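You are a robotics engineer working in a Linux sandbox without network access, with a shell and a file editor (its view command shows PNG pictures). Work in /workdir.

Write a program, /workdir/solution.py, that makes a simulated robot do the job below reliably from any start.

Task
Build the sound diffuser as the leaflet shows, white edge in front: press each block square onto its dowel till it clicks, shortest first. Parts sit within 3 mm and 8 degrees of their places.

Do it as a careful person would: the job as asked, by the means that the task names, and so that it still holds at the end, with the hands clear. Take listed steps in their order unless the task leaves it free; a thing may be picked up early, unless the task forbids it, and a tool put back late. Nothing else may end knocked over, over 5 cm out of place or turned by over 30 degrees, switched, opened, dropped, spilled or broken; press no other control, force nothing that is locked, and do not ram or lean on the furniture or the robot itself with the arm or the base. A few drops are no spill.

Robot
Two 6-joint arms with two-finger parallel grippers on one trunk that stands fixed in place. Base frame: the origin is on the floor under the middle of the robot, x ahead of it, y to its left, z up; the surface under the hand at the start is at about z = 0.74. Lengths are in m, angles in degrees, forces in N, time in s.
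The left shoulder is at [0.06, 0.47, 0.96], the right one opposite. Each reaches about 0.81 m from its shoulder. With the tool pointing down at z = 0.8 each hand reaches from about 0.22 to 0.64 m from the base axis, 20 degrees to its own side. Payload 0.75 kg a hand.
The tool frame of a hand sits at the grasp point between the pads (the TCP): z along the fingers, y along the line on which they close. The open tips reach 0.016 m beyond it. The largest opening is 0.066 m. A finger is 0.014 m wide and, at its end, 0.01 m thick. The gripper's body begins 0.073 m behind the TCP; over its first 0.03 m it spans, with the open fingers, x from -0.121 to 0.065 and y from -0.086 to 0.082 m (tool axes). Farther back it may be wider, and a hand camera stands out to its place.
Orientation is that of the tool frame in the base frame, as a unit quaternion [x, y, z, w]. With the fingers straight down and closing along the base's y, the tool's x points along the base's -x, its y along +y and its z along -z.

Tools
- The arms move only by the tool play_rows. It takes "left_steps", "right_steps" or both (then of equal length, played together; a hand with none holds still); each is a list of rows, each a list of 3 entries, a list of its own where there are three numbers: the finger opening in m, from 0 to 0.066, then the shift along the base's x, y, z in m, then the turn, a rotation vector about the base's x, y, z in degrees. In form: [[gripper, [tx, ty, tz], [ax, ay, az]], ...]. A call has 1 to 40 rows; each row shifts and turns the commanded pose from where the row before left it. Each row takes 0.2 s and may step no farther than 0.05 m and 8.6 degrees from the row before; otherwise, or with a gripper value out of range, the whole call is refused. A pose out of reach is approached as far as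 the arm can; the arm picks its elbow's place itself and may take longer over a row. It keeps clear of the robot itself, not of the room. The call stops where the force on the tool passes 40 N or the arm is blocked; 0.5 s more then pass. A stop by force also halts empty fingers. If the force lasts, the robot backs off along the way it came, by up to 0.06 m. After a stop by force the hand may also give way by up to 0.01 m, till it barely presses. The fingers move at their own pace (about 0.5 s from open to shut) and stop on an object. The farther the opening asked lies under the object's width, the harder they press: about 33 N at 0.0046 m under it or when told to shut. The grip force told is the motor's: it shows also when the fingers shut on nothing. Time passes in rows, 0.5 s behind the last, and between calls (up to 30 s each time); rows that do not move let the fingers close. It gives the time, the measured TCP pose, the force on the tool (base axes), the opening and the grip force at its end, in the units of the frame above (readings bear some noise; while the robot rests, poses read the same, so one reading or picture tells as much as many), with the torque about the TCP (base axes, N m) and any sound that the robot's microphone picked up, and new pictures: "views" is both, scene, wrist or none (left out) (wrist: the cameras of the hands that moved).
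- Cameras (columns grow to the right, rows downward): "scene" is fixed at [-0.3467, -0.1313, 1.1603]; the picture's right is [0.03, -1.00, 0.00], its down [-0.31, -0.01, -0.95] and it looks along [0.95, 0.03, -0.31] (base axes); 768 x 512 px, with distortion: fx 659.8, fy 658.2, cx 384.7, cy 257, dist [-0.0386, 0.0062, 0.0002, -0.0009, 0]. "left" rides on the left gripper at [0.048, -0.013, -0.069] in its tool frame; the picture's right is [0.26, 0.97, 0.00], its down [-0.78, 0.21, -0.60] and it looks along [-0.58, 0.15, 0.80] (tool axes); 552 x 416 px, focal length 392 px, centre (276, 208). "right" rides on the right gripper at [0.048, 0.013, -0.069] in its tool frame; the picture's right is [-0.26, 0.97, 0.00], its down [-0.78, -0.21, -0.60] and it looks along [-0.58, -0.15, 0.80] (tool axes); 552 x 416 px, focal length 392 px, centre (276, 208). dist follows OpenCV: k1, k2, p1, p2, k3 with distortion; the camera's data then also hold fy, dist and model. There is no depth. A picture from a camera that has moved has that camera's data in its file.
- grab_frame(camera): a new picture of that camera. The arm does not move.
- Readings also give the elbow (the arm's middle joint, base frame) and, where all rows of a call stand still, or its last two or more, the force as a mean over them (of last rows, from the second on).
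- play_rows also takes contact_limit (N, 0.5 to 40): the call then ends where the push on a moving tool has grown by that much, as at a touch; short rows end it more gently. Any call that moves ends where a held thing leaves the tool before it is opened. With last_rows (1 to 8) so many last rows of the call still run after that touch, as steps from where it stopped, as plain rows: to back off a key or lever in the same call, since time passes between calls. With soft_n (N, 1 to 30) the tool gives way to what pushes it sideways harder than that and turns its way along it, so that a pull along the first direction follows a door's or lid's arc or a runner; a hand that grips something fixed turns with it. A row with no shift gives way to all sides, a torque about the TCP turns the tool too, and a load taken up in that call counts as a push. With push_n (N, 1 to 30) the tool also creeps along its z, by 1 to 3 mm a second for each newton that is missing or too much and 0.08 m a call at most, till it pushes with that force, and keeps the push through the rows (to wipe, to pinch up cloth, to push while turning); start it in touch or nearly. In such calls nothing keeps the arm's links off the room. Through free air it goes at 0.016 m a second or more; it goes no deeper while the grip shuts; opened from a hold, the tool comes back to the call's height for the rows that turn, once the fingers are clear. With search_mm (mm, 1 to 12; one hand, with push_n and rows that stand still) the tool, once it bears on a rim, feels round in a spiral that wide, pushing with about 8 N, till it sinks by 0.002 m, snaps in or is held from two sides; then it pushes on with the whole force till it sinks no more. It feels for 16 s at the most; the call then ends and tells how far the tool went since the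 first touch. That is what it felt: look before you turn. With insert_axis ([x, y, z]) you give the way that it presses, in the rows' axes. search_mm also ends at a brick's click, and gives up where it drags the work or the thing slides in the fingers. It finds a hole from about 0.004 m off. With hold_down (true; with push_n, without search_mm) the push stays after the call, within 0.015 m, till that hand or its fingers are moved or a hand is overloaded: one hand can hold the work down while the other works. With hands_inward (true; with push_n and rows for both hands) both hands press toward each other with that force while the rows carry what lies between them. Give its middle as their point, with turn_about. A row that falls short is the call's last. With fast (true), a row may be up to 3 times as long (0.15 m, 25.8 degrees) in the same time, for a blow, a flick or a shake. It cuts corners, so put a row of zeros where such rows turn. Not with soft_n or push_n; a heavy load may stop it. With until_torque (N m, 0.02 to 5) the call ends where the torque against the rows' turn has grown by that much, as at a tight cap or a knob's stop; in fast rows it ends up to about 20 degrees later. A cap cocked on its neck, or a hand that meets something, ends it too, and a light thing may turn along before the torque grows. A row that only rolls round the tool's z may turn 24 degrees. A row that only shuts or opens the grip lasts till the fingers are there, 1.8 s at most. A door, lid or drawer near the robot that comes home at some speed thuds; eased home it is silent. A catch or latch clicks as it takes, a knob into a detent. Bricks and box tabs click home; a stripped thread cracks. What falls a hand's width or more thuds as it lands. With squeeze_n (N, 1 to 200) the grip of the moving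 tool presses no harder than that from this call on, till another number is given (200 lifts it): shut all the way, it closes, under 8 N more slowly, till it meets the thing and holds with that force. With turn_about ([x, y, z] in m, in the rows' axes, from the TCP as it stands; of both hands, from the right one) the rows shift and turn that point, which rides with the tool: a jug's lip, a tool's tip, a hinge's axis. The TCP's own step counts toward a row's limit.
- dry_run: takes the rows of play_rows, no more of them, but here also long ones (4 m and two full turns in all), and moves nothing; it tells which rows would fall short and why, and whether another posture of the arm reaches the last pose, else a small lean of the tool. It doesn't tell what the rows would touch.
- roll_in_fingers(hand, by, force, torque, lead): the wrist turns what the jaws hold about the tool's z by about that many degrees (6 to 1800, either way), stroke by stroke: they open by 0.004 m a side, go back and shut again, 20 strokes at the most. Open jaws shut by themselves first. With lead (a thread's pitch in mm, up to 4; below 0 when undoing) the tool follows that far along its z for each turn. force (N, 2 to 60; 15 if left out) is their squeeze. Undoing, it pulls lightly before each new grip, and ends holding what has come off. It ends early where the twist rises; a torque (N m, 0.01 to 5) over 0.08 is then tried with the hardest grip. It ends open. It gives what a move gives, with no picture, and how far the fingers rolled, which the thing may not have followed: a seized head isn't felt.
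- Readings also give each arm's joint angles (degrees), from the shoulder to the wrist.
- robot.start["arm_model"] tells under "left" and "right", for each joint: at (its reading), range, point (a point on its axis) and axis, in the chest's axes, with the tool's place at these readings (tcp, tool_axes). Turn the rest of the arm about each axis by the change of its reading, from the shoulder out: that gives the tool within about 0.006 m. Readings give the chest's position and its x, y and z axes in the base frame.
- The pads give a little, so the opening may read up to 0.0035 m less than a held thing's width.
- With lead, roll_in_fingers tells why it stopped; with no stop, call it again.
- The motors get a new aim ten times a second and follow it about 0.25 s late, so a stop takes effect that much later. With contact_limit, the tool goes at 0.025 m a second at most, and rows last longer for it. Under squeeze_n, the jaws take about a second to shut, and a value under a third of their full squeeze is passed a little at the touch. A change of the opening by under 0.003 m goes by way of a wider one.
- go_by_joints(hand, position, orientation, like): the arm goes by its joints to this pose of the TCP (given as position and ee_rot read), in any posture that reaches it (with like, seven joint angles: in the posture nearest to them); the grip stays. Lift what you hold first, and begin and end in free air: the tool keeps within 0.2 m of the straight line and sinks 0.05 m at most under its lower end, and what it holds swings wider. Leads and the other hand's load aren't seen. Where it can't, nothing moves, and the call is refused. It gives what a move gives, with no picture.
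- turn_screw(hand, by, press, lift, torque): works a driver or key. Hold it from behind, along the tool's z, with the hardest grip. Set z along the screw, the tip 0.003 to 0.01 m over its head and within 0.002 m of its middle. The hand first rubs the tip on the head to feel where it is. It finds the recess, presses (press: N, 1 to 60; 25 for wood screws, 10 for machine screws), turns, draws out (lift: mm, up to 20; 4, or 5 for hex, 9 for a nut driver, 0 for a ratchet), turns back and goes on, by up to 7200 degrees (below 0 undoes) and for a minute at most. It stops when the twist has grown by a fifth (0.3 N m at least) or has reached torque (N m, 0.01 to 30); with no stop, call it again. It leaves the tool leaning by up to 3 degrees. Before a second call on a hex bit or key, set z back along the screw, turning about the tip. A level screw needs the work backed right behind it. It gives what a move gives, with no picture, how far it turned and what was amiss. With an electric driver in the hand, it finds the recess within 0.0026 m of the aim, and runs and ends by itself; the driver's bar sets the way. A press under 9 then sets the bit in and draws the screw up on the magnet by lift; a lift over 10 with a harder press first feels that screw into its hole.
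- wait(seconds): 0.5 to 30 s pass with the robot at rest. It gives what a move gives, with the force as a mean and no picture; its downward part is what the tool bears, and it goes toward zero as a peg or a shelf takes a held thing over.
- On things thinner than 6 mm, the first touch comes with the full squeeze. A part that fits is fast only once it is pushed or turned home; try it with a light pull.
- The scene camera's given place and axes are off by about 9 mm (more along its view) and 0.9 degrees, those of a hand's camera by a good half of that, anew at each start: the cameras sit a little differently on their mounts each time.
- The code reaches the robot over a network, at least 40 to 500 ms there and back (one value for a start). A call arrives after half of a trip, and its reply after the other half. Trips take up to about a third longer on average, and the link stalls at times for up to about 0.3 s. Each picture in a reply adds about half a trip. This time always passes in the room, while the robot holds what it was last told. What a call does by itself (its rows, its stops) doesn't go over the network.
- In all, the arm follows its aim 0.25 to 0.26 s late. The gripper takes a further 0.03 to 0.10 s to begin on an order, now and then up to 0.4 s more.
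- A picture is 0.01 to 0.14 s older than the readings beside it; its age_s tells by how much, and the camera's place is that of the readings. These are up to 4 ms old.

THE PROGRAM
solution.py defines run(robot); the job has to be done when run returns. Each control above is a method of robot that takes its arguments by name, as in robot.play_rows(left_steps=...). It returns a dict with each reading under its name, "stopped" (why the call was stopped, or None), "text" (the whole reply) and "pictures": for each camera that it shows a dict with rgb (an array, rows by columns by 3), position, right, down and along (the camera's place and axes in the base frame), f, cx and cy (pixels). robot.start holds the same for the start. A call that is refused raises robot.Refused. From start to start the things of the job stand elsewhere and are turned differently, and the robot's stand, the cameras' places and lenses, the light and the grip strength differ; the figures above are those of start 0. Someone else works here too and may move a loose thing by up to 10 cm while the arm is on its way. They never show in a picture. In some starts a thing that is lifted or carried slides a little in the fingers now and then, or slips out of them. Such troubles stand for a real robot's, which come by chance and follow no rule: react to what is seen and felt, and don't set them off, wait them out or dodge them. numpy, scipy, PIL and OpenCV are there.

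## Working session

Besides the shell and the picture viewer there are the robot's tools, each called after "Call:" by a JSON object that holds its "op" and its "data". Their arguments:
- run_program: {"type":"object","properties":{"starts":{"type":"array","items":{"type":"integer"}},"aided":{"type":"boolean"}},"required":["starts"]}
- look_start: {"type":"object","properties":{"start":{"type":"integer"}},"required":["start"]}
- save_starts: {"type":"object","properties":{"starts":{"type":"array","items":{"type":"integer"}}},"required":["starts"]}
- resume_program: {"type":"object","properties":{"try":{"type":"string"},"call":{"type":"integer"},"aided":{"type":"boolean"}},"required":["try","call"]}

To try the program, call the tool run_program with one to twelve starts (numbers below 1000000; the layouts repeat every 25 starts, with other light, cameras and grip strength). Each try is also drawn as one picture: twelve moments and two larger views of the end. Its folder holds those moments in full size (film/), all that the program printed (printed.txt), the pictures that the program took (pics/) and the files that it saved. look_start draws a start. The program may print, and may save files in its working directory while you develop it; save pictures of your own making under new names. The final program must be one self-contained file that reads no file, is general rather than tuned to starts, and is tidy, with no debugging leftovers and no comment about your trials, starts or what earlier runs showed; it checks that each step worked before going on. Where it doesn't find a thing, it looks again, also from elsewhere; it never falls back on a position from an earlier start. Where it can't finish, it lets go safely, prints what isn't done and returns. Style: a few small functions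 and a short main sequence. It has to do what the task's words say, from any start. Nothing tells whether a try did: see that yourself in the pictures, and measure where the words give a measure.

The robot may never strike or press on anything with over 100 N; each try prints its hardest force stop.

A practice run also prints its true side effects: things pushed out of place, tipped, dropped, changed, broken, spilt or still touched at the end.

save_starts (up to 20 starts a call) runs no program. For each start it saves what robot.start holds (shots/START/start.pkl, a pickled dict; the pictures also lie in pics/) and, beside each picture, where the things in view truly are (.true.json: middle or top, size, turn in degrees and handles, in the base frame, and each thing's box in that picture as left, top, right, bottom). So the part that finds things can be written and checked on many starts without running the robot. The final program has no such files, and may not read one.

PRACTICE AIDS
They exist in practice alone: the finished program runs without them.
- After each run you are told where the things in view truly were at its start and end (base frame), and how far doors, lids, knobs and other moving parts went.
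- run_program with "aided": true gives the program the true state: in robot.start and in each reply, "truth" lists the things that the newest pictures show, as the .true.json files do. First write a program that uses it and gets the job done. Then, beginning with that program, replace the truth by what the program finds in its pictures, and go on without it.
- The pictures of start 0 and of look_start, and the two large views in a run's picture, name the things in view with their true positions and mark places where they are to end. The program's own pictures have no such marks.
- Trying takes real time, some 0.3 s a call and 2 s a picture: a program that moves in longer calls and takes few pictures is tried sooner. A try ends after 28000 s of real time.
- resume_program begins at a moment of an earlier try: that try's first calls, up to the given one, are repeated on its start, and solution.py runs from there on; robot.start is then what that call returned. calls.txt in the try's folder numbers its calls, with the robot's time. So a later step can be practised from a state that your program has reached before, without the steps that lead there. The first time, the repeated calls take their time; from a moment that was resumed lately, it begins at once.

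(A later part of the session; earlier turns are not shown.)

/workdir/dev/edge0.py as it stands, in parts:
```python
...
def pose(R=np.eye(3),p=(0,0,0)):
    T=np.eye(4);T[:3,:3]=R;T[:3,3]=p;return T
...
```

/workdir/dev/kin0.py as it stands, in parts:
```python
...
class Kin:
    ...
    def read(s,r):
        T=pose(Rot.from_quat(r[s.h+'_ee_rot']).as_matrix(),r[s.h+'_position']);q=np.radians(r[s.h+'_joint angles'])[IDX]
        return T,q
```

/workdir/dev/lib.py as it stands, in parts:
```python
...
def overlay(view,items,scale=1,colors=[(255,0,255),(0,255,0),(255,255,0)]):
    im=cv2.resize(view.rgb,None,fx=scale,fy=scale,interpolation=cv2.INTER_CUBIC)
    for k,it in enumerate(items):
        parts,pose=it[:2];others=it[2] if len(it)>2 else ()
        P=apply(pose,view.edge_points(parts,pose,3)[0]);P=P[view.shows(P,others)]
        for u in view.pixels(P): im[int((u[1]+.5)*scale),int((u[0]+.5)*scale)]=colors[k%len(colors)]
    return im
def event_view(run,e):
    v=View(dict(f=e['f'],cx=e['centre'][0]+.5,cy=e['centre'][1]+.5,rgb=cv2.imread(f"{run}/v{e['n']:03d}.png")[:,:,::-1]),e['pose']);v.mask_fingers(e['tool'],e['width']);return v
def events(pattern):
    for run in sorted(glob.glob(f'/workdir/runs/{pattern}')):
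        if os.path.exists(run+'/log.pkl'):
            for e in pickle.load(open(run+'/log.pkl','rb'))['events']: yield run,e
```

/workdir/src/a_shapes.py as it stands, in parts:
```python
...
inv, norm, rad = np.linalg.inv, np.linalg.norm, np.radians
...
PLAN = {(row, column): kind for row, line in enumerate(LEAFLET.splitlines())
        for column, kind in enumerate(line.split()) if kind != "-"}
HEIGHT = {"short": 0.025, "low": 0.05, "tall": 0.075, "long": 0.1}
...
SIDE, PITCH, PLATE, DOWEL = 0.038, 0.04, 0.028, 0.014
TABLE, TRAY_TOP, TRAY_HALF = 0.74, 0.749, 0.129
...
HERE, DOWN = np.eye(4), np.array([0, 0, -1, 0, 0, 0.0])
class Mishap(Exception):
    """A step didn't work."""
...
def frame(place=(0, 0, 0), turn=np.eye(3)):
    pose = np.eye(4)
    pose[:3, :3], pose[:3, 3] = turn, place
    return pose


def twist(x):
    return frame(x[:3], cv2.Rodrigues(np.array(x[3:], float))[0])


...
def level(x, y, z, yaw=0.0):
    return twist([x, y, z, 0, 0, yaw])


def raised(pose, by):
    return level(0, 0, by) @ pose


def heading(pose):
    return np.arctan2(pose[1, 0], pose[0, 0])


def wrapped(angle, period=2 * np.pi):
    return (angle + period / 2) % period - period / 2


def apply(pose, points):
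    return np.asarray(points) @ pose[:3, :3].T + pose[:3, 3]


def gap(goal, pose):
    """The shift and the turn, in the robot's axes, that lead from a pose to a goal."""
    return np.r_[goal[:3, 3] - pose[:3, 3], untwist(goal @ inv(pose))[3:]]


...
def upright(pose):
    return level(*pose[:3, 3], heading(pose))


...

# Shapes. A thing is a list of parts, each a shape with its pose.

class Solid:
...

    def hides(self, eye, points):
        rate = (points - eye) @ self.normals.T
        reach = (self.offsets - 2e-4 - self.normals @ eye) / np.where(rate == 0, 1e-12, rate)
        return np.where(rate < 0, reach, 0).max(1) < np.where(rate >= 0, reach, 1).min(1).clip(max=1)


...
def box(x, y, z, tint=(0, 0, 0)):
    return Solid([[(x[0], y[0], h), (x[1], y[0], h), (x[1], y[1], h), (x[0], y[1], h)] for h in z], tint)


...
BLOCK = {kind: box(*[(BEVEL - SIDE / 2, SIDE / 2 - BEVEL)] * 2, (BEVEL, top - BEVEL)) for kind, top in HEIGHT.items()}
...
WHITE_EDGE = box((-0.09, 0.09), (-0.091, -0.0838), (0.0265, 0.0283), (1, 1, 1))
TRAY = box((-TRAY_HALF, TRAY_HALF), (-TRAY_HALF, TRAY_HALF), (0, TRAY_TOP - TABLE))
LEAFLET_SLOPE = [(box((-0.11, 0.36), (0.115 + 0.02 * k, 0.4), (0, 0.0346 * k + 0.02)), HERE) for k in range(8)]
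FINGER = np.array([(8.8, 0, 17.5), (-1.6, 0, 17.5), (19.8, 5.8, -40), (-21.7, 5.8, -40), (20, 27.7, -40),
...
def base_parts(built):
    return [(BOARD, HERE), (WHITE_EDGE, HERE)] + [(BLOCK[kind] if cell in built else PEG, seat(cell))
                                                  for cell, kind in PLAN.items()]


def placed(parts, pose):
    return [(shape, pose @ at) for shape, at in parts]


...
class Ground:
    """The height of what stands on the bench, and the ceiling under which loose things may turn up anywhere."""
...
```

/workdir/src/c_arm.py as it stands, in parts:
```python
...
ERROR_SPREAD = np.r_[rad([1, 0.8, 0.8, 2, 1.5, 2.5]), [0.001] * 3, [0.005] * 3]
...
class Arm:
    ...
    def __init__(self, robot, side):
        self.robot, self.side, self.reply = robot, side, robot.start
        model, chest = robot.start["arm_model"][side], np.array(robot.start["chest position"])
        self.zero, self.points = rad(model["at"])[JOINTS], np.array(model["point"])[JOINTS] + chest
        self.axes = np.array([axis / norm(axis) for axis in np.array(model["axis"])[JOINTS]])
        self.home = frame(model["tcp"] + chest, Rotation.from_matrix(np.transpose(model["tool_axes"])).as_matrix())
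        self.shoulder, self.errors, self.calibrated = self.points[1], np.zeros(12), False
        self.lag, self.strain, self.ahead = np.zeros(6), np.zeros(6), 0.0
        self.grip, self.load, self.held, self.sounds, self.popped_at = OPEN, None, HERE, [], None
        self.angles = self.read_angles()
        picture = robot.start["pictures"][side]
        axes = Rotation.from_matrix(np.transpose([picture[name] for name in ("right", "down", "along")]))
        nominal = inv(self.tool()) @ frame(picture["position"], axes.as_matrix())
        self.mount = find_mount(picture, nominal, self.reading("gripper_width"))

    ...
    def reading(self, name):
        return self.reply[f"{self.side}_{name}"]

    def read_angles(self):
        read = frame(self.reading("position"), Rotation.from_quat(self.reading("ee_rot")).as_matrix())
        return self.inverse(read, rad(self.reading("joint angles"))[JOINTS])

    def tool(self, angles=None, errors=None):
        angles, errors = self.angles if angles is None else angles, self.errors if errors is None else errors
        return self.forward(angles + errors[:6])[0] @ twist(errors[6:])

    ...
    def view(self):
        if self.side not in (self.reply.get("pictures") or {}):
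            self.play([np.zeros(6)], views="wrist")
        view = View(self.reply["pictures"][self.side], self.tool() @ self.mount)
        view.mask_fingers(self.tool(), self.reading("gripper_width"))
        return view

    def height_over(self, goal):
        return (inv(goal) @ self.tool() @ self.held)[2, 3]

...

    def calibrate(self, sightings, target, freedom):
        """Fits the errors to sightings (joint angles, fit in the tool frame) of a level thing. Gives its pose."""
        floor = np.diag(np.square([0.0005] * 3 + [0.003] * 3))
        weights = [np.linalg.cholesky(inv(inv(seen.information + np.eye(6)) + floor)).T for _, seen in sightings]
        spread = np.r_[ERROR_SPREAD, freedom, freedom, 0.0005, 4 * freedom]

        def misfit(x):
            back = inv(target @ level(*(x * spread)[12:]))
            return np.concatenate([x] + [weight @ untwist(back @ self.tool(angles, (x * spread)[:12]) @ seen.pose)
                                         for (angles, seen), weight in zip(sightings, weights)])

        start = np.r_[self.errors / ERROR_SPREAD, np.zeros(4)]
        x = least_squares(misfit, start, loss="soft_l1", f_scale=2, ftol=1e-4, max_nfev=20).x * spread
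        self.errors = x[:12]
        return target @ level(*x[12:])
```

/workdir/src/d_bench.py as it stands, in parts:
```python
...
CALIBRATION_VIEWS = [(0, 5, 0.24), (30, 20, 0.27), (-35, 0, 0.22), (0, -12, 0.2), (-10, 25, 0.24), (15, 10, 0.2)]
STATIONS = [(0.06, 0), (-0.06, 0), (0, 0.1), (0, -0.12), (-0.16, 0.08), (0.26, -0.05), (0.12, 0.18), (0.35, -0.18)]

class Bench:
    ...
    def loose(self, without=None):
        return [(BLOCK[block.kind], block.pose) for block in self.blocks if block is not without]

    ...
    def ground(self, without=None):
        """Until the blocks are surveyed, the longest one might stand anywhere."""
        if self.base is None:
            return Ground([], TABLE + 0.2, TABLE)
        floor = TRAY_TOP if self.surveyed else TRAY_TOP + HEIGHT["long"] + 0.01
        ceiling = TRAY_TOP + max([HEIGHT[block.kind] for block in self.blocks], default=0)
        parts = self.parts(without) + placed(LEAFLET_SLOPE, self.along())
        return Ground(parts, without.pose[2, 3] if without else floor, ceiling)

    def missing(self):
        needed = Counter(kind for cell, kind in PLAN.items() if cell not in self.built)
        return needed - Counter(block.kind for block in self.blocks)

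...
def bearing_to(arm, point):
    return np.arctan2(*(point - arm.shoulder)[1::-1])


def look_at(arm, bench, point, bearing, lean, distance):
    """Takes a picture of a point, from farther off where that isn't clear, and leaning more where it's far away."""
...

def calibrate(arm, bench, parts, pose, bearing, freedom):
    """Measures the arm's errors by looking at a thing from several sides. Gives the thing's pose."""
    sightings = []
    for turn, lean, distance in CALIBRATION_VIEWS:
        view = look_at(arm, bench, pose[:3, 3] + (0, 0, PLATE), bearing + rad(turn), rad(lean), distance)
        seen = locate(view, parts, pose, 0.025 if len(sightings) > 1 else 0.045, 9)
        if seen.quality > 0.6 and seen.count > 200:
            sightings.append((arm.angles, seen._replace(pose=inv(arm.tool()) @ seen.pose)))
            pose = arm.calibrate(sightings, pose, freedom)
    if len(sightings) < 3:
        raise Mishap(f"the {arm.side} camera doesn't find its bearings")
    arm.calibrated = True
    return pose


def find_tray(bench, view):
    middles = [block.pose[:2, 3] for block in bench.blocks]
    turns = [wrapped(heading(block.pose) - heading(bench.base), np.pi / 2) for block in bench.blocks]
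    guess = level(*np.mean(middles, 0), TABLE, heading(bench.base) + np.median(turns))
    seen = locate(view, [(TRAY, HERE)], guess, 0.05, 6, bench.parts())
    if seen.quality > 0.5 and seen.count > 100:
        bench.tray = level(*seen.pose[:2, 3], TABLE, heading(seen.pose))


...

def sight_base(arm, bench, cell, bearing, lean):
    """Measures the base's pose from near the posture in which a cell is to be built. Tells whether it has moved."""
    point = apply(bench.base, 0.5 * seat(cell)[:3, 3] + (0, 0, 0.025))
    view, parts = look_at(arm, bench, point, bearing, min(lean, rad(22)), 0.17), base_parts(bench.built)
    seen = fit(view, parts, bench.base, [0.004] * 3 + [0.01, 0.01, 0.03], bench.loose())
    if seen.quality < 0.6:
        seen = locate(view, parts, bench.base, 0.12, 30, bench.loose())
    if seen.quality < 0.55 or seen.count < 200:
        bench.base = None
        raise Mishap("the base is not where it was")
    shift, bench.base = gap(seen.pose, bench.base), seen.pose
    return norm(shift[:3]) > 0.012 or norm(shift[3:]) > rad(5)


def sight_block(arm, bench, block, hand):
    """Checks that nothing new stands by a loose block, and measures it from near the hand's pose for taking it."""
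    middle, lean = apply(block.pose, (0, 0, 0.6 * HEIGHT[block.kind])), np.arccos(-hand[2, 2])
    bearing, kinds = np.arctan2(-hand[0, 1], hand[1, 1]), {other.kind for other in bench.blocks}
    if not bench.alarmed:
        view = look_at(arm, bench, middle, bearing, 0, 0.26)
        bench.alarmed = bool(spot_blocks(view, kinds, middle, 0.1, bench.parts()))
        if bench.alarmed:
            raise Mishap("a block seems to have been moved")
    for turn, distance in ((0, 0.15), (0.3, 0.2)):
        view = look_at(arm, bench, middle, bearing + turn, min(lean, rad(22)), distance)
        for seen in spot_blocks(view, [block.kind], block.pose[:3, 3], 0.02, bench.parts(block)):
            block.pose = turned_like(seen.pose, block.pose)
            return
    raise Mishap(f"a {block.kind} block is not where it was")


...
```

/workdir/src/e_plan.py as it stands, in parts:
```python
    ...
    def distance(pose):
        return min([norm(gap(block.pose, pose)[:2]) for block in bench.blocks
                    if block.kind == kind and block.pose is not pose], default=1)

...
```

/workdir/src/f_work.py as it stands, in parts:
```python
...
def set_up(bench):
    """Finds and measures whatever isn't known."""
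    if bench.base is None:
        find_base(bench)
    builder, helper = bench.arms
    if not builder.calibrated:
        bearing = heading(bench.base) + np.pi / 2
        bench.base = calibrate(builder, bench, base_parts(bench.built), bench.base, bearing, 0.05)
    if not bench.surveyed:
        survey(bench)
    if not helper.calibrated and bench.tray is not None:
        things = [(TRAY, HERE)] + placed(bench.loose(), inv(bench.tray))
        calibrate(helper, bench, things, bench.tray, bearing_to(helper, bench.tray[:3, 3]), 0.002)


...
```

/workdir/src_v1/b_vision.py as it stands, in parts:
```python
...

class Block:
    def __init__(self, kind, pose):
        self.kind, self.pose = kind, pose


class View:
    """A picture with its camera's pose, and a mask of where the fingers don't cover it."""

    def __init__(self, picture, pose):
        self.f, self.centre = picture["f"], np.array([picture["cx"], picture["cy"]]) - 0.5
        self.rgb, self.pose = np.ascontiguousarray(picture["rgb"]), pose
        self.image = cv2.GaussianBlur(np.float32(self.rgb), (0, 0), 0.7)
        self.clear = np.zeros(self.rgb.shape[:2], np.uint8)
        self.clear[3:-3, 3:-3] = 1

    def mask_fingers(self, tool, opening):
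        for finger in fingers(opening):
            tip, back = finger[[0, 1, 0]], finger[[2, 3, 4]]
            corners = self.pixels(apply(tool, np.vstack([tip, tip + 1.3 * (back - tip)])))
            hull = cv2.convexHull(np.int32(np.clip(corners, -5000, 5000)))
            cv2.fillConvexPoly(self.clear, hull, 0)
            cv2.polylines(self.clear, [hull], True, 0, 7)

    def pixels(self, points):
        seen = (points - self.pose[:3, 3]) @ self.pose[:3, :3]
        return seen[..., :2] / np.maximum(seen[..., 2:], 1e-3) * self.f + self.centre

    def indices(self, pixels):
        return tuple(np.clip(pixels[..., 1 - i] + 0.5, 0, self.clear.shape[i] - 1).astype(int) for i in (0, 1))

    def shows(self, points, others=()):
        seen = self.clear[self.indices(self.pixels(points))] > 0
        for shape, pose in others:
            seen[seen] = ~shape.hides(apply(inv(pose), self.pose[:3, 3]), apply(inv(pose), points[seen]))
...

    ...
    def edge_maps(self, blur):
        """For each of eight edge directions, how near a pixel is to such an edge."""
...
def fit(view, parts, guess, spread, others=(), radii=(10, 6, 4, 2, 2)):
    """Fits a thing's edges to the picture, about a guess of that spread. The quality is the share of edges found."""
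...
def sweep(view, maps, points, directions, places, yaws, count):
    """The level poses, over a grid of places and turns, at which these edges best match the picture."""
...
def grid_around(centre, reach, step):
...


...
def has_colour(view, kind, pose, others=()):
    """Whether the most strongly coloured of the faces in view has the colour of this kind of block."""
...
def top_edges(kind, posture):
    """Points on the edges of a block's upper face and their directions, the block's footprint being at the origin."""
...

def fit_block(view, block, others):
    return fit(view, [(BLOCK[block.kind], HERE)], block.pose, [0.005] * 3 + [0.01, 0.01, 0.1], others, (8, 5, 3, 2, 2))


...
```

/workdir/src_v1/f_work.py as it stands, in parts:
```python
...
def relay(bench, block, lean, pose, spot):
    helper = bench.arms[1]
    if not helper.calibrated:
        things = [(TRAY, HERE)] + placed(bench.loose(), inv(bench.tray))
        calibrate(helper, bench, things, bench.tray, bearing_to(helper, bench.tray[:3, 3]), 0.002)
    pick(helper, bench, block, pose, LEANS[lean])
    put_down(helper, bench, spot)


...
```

View /workdir/v/a.jpg

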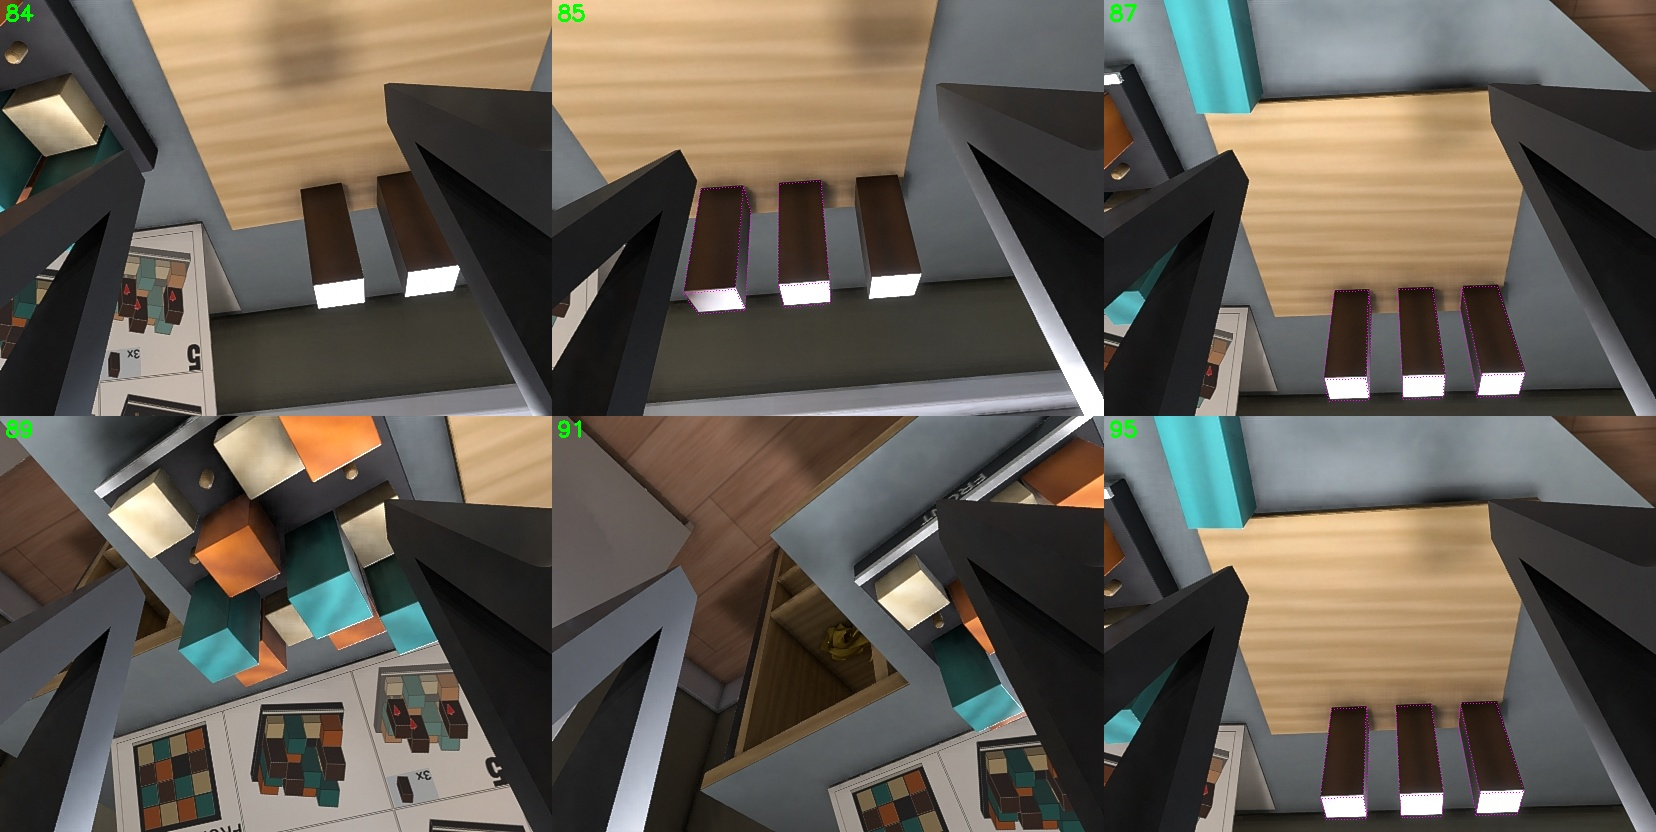

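```bash
cd /workdir && rm -rf src_v2 && cp -r src src_v2 && python - <<'E'
import re
def sub(path, old, new, count=1):
    s=open(path).read(); assert s.count(old)>=1, (path, old); assert count!=1 or s.count(old)==1,(path,old,s.count(old)); open(path,'w').write(s.replace(old,new))
def between(path, a, b, new):
    s=open(path).read(); i=s.index(a); j=s.index(b,i) if b else len(s); open(path,'w').write(s[:i]+new+s[j:])
A,B,C,D,E,F=['src/'+n for n in ('a_shapes.py','b_vision.py','c_arm.py','d_bench.py','e_plan.py','f_work.py')]

sub(A,'''# Shapes. A thing''','''def lying(kind):
    """A block's pose over its footprint when it lies on its side, with the hole toward x."""
    return twist([HEIGHT[kind] / 2, 0, SIDE / 2, 0, -np.pi / 2, 0])


# Shapes. A thing''')
sub(A,'''    def hides(self, eye, points):
        rate =''','''    def distance(self, point):
        return (self.normals @ point - self.offsets).max()

    def hides(self, eye, points):
        rate =''')
sub(A,'''TRAY = box((-TRAY_HALF, TRAY_HALF), (-TRAY_HALF, TRAY_HALF), (0, TRAY_TOP - TABLE))
''','')

between(B,'class Block:','class View:','''class Block:
    """A loose block. Its frame is at the hole, with z along its length."""

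    def __init__(self, kind, pose):
        self.kind, self.pose, self.quality = kind, pose, 0.0

    def part(self):
        return BLOCK[self.kind], self.pose

    def corners(self):
        return apply(self.pose, BLOCK[self.kind].corners)

    def lies(self):
        return self.pose[2, 2] < 0.5

    def posture(self):
        return lying(self.kind) if self.lies() else HERE

    def footprint(self):
        return self.pose @ inv(self.posture())

    def rim(self):
        return apply(self.footprint(), top_edges(self.kind, self.posture())[0])

    def overlaps(self, shape, pose):
        return shape.distance(apply(inv(pose) @ self.footprint(), (0, 0, 0.012))) < 0.4 * SIDE


''')
between(B,'def fit_block(',None,'''def fit_block(view, block, others, sway):
    parts, spread = [(BLOCK[block.kind], block.posture())], [0.005] * 3 + [sway, sway, 0.1]
    return fit(view, parts, block.footprint(), spread, others, (8, 5, 3, 2, 2))


def refutes(view, block, others):
    """Whether the picture should show this block, and doesn't."""
    return view.shows(block.rim(), others).mean() > 0.7 and fit_block(view, block, others, 0.02).quality < 0.55


def guess_blocks(view, kinds, near, reach, others, fallen):
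    """Blocks whose upper faces match edges in the picture, the best first."""
    maps, guesses = view.edge_maps(3), []
    places = grid_around(np.r_[near[:2], TRAY_TOP - 0.002], reach, np.clip(norm(near - view.pose[:3, 3]) / 90, 0.002, 0.004))
    for kind in kinds:
        for posture, span in [(HERE, 90)] + [(lying(kind), 180)] * fallen:
            points, directions = top_edges(kind, posture)
            shown = places[view.shows(places + points.mean(0), others)]
            guesses += [(score, Block(kind, pose @ posture)) for score, pose
                        in sweep(view, maps, points, directions, shown, rad(np.arange(0, span, 6)), 12) if score > 30]
    return [block for _, block in sorted(guesses, key=lambda guess: -guess[0])]


def spot_blocks(view, kinds, near, reach, others, fallen=False):
    """The blocks of these kinds that show within reach of a place, among other things. Fallen ones may lean or lie."""
    found = []
    for block in guess_blocks(view, kinds, near, reach, others, fallen):
        rivals = [other for other in found if fallen and block.overlaps(*other.part())]
        known = others + [other.part() for other in found if other not in rivals]
        if view.shows(block.rim(), known).mean() > 0.8 and has_colour(view, block.kind, block.pose, known):
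            seen = fit_block(view, block, known, 0.15 if fallen else 0.01)
            footprint = upright(seen.pose) if seen.pose[2, 2] > np.cos(rad(5)) else seen.pose
            block.pose, block.quality = footprint @ block.posture(), seen.quality
            if (seen.quality > max([0.72] + [other.quality for other in rivals])
                    and abs(footprint[2, 3] - TRAY_TOP + 0.004) < 0.014 and not any(block.overlaps(*at) for at in known)):
                found = [other for other in found if other not in rivals] + [block]
    return found
''')

sub(C,'''self.shoulder, self.errors, self.calibrated = self.points[1], np.zeros(12), False''','''self.shoulder, self.errors, self.shift, self.calibrated = self.points[1], np.zeros(12), np.zeros(3), False''')
sub(C,'''read = frame(self.reading("position"), Rot''','''read = frame(self.reading("position") + self.shift, Rot''')
sub(C,'''        return (inv(goal) @ self.tool() @ self.held)[2, 3]''','''        return (self.tool() @ self.held - goal)[2, 3]''')
sub(C,'''    def calibrate(self, sightings, target, freedom):
        """Fits the errors to sightings (joint angles, fit in the tool frame) of a level thing. Gives its pose."""''','''    def displace(self, shift):
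        """Shifts the arm's model, so that it sees things where the other arm does."""
        self.shift, self.points, self.home = self.shift + shift, self.points + shift, level(*shift) @ self.home
        self.shoulder = self.points[1]

    def calibrate(self, sightings, target, swing):
        """Fits the errors to sightings (joint angles, fit in the tool frame) of a level thing. Gives its pose."""''')
sub(C,'''np.r_[ERROR_SPREAD, freedom, freedom, 0.0005, 4 * freedom]''','''np.r_[ERROR_SPREAD, 0.05, 0.05, 0.0005, swing]''')

sub(D,'''STATIONS = [(0.06, 0), (-0.06, 0), (0, 0.1), (0, -0.12), (-0.16, 0.08), (0.26, -0.05), (0.12, 0.18), (0.35, -0.18)]''',
'''STATIONS = sorted(product((-0.15, -0.05, 0.05, 0.15, 0.26, 0.36), (-0.15, -0.06, 0.05)),
                  key=lambda station: np.hypot(station[0], station[1] + 0.07))''')
sub(D,'''return [(BLOCK[block.kind], block.pose) for block in self.blocks if block is not without]''','''return [block.part() for block in self.blocks if block is not without]

    def standing(self, kind):
        return [block for block in self.blocks if block.kind == kind and not block.lies()]''')
sub(D,'''ceiling = TRAY_TOP + max([HEIGHT[block.kind] for block in self.blocks], default=0)''','''ceiling = max([TRAY_TOP] + [block.corners()[:, 2].max() for block in self.blocks])''')
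sub(D,'''return Ground(parts, without.pose[2, 3] if without else floor, ceiling)''','''return Ground(parts, without.footprint()[2, 3] if without else floor, ceiling)''')
sub(D,'''def calibrate(arm, bench, parts, pose, bearing, freedom):
    """Measures the arm's errors by looking at a thing from several sides. Gives the thing's pose."""''','''def calibrate(arm, bench, parts, pose, bearing, swing):
    """Measures the arm's errors by looking at a thing, whose heading may be off by the swing. Gives the thing's pose."""''')
sub(D,'''pose = arm.calibrate(sightings, pose, freedom)''','''pose = arm.calibrate(sightings, pose, swing)''')
between(D,'def find_tray(','def sight_base(','''def tray_under(bench):
    """The tray's pose from the rows of blocks on it. The outermost block on each side may be astray."""
    turns = [wrapped(heading(block.pose) - heading(bench.base), np.pi / 2) for block in bench.blocks]
    axes = level(0, 0, TABLE, heading(bench.base) + np.median(turns))
    places = np.sort([apply(inv(axes), block.pose[:3, 3])[:2] for block in bench.blocks], axis=0)
    return axes @ level(*(places[1] + places[-2]) / 2, 0)


def survey_points(bench):
    """Places to look at: over the tray, or over where it's thought to be, and then all round."""
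    for arm, (x, y) in product([arm for arm in bench.arms if arm.calibrated], STATIONS):
        centre = bench.tray
        if centre is None:
            centre = tray_under(bench) if len(bench.blocks) > 3 else bench.base @ level(-0.26, 0.05, 0)
        point = apply(centre, (x, y, 0.03))
        if norm(point[:2]) > 0.3 and norm((point - arm.shoulder)[:2]) < 0.85:
            yield arm, point


def survey(bench):
    """Finds all loose blocks anew, from as many places as that takes. Once the work has begun, some may have fallen."""
    views, bench.surveyed, bench.blocks = [], False, []
    for arm, point in survey_points(bench):
        views.append(look_at(arm, bench, point, bearing_to(arm, point), 0, 0.29))
        for fallen in (bench.tray is not None, False):
            bench.blocks += spot_blocks(views[-1], list(bench.missing()), point, 0.22, bench.parts(), fallen)
            bench.blocks = [block for block in bench.blocks
                            if not any(refutes(view, block, bench.parts(block)) for view in views)]
        if len(views) > 1 and not bench.missing():
            break
    for block in bench.blocks:
        foot = block.footprint()[2, 3]
        block.pose = raised(block.pose, min(TABLE - foot, TRAY_TOP - foot, key=lambda lift: abs(lift - 0.001)))
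    if bench.tray is None:
        if len(bench.blocks) < len(PLAN) - 1:
            raise Mishap("not all blocks are to be seen")
        bench.tray = tray_under(bench)
    bench.surveyed = True


''')
sub(F,'''bearing, 0.05)''','''bearing, 0.2)''')
sub(F,'''    if not helper.calibrated and bench.tray is not None:
        things = [(TRAY, HERE)] + placed(bench.loose(), inv(bench.tray))
        calibrate(helper, bench, things, bench.tray, bearing_to(helper, bench.tray[:3, 3]), 0.002)''','''    if not helper.calibrated:
        blocks, bearing = placed(bench.loose(), inv(bench.tray)), bearing_to(helper, bench.tray[:3, 3])
        helper.displace(gap(bench.tray, calibrate(helper, bench, blocks, bench.tray, bearing, 0.001))[:3] * (1, 1, 0))''')
E
cat > dev/t_fall.py <<'E'
from lib import *
# blocks that are tilted or lying in logged pictures: what does the fallen search find?
ims=[];n=0
for run,e in events(sys.argv[1]):
    T=[t for t in e['truth'] if t['name'].split()[0] in HEIGHT and t['tilt']>4]
    if not T or e['load'] or e['stack'][-1] not in('survey','sight_block'): continue
    v=event_view(run,e)
    if not any(v.shows(np.array([t['centre']])).all() for t in T): continue
    n+=1
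    if n>int(sys.argv[2]): break
    others=placed(base_parts(e['built']),e['base'])
    t0=time.time();aim=apply(v.pose,(0,-.05,.28))
    F=spot_blocks(v,list(HEIGHT),aim,.22,others,True)
    print(run[-11:],e['n'],'%.1fs'%(time.time()-t0),[(t['name'][:4],np.array(t['centre'])*1000,t['tilt']) for t in T],[(b.kind,b.corners().mean(0).round(3)*1000,round(np.degrees(np.arccos(b.pose[2,2]))),round(b.quality,2)) for b in F if b.pose[2,2]<.999 or any(norm(b.corners().mean(0)-t['centre'])<.04 for t in T)])
    im=overlay(v,[([b.part()],HERE) for b in F]);cv2.putText(im,str(e['n']),(5,20),0,.7,(0,255,0),2);ims.append(im)
ims=ims[:6]
while len(ims)%3: ims.append(ims[0]*0)
cv2.imwrite('/workdir/v/a.jpg',np.vstack([np.hstack(ims[i:i+3]) for i in range(0,len(ims),3)])[:,:,::-1])
E
python dev/t_fall.py 018_start17 10
```

```text
018_start17 62 8.0s [('low ', array([ 517., -114.,  770.]), 21)] [('short', array([670., -19., 769.]), 96, np.float32(0.76))]
018_start17 63 7.7s [('low ', array([ 517., -114.,  770.]), 21)] []
018_start17 65 7.8s [('low ', array([ 517., -114.,  770.]), 21)] []
018_start17 67 7.6s [('low ', array([ 517., -114.,  770.]), 21)] []
018_start17 73 7.9s [('low ', array([ 402., -191.,  759.]), 90), ('low ', array([ 520., -117.,  769.]), 16)] [('low', array([ 526., -127.,  771.]), 16, np.float32(0.94))]
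018_start17 74 6.9s [('low ', array([ 402., -191.,  759.]), 90), ('low ', array([ 520., -117.,  769.]), 16)] []
018_start17 76 6.2s [('low ', array([ 402., -191.,  759.]), 90), ('low ', array([ 520., -117.,  769.]), 16)] [('low', array([ 407., -198.,  762.]), 90, np.float32(0.94))]
018_start17 78 5.2s [('low ', array([ 402., -191.,  759.]), 90), ('low ', array([ 520., -117.,  769.]), 16)] []
018_start17 81 5.4s [('low ', array([ 402., -191.,  759.]), 90), ('low ', array([ 520., -117.,  769.]), 16)] [('low', array([ 526., -127.,  771.]), 16, np.float32(0.95)), ('long', array([692.,  -4., 769.]), 86, np.float32(0.73))]
018_start17 82 6.7s [('low ', array([ 402., -191.,  759.]), 90), ('low ', array([ 520., -117.,  769.]), 16)] []
```

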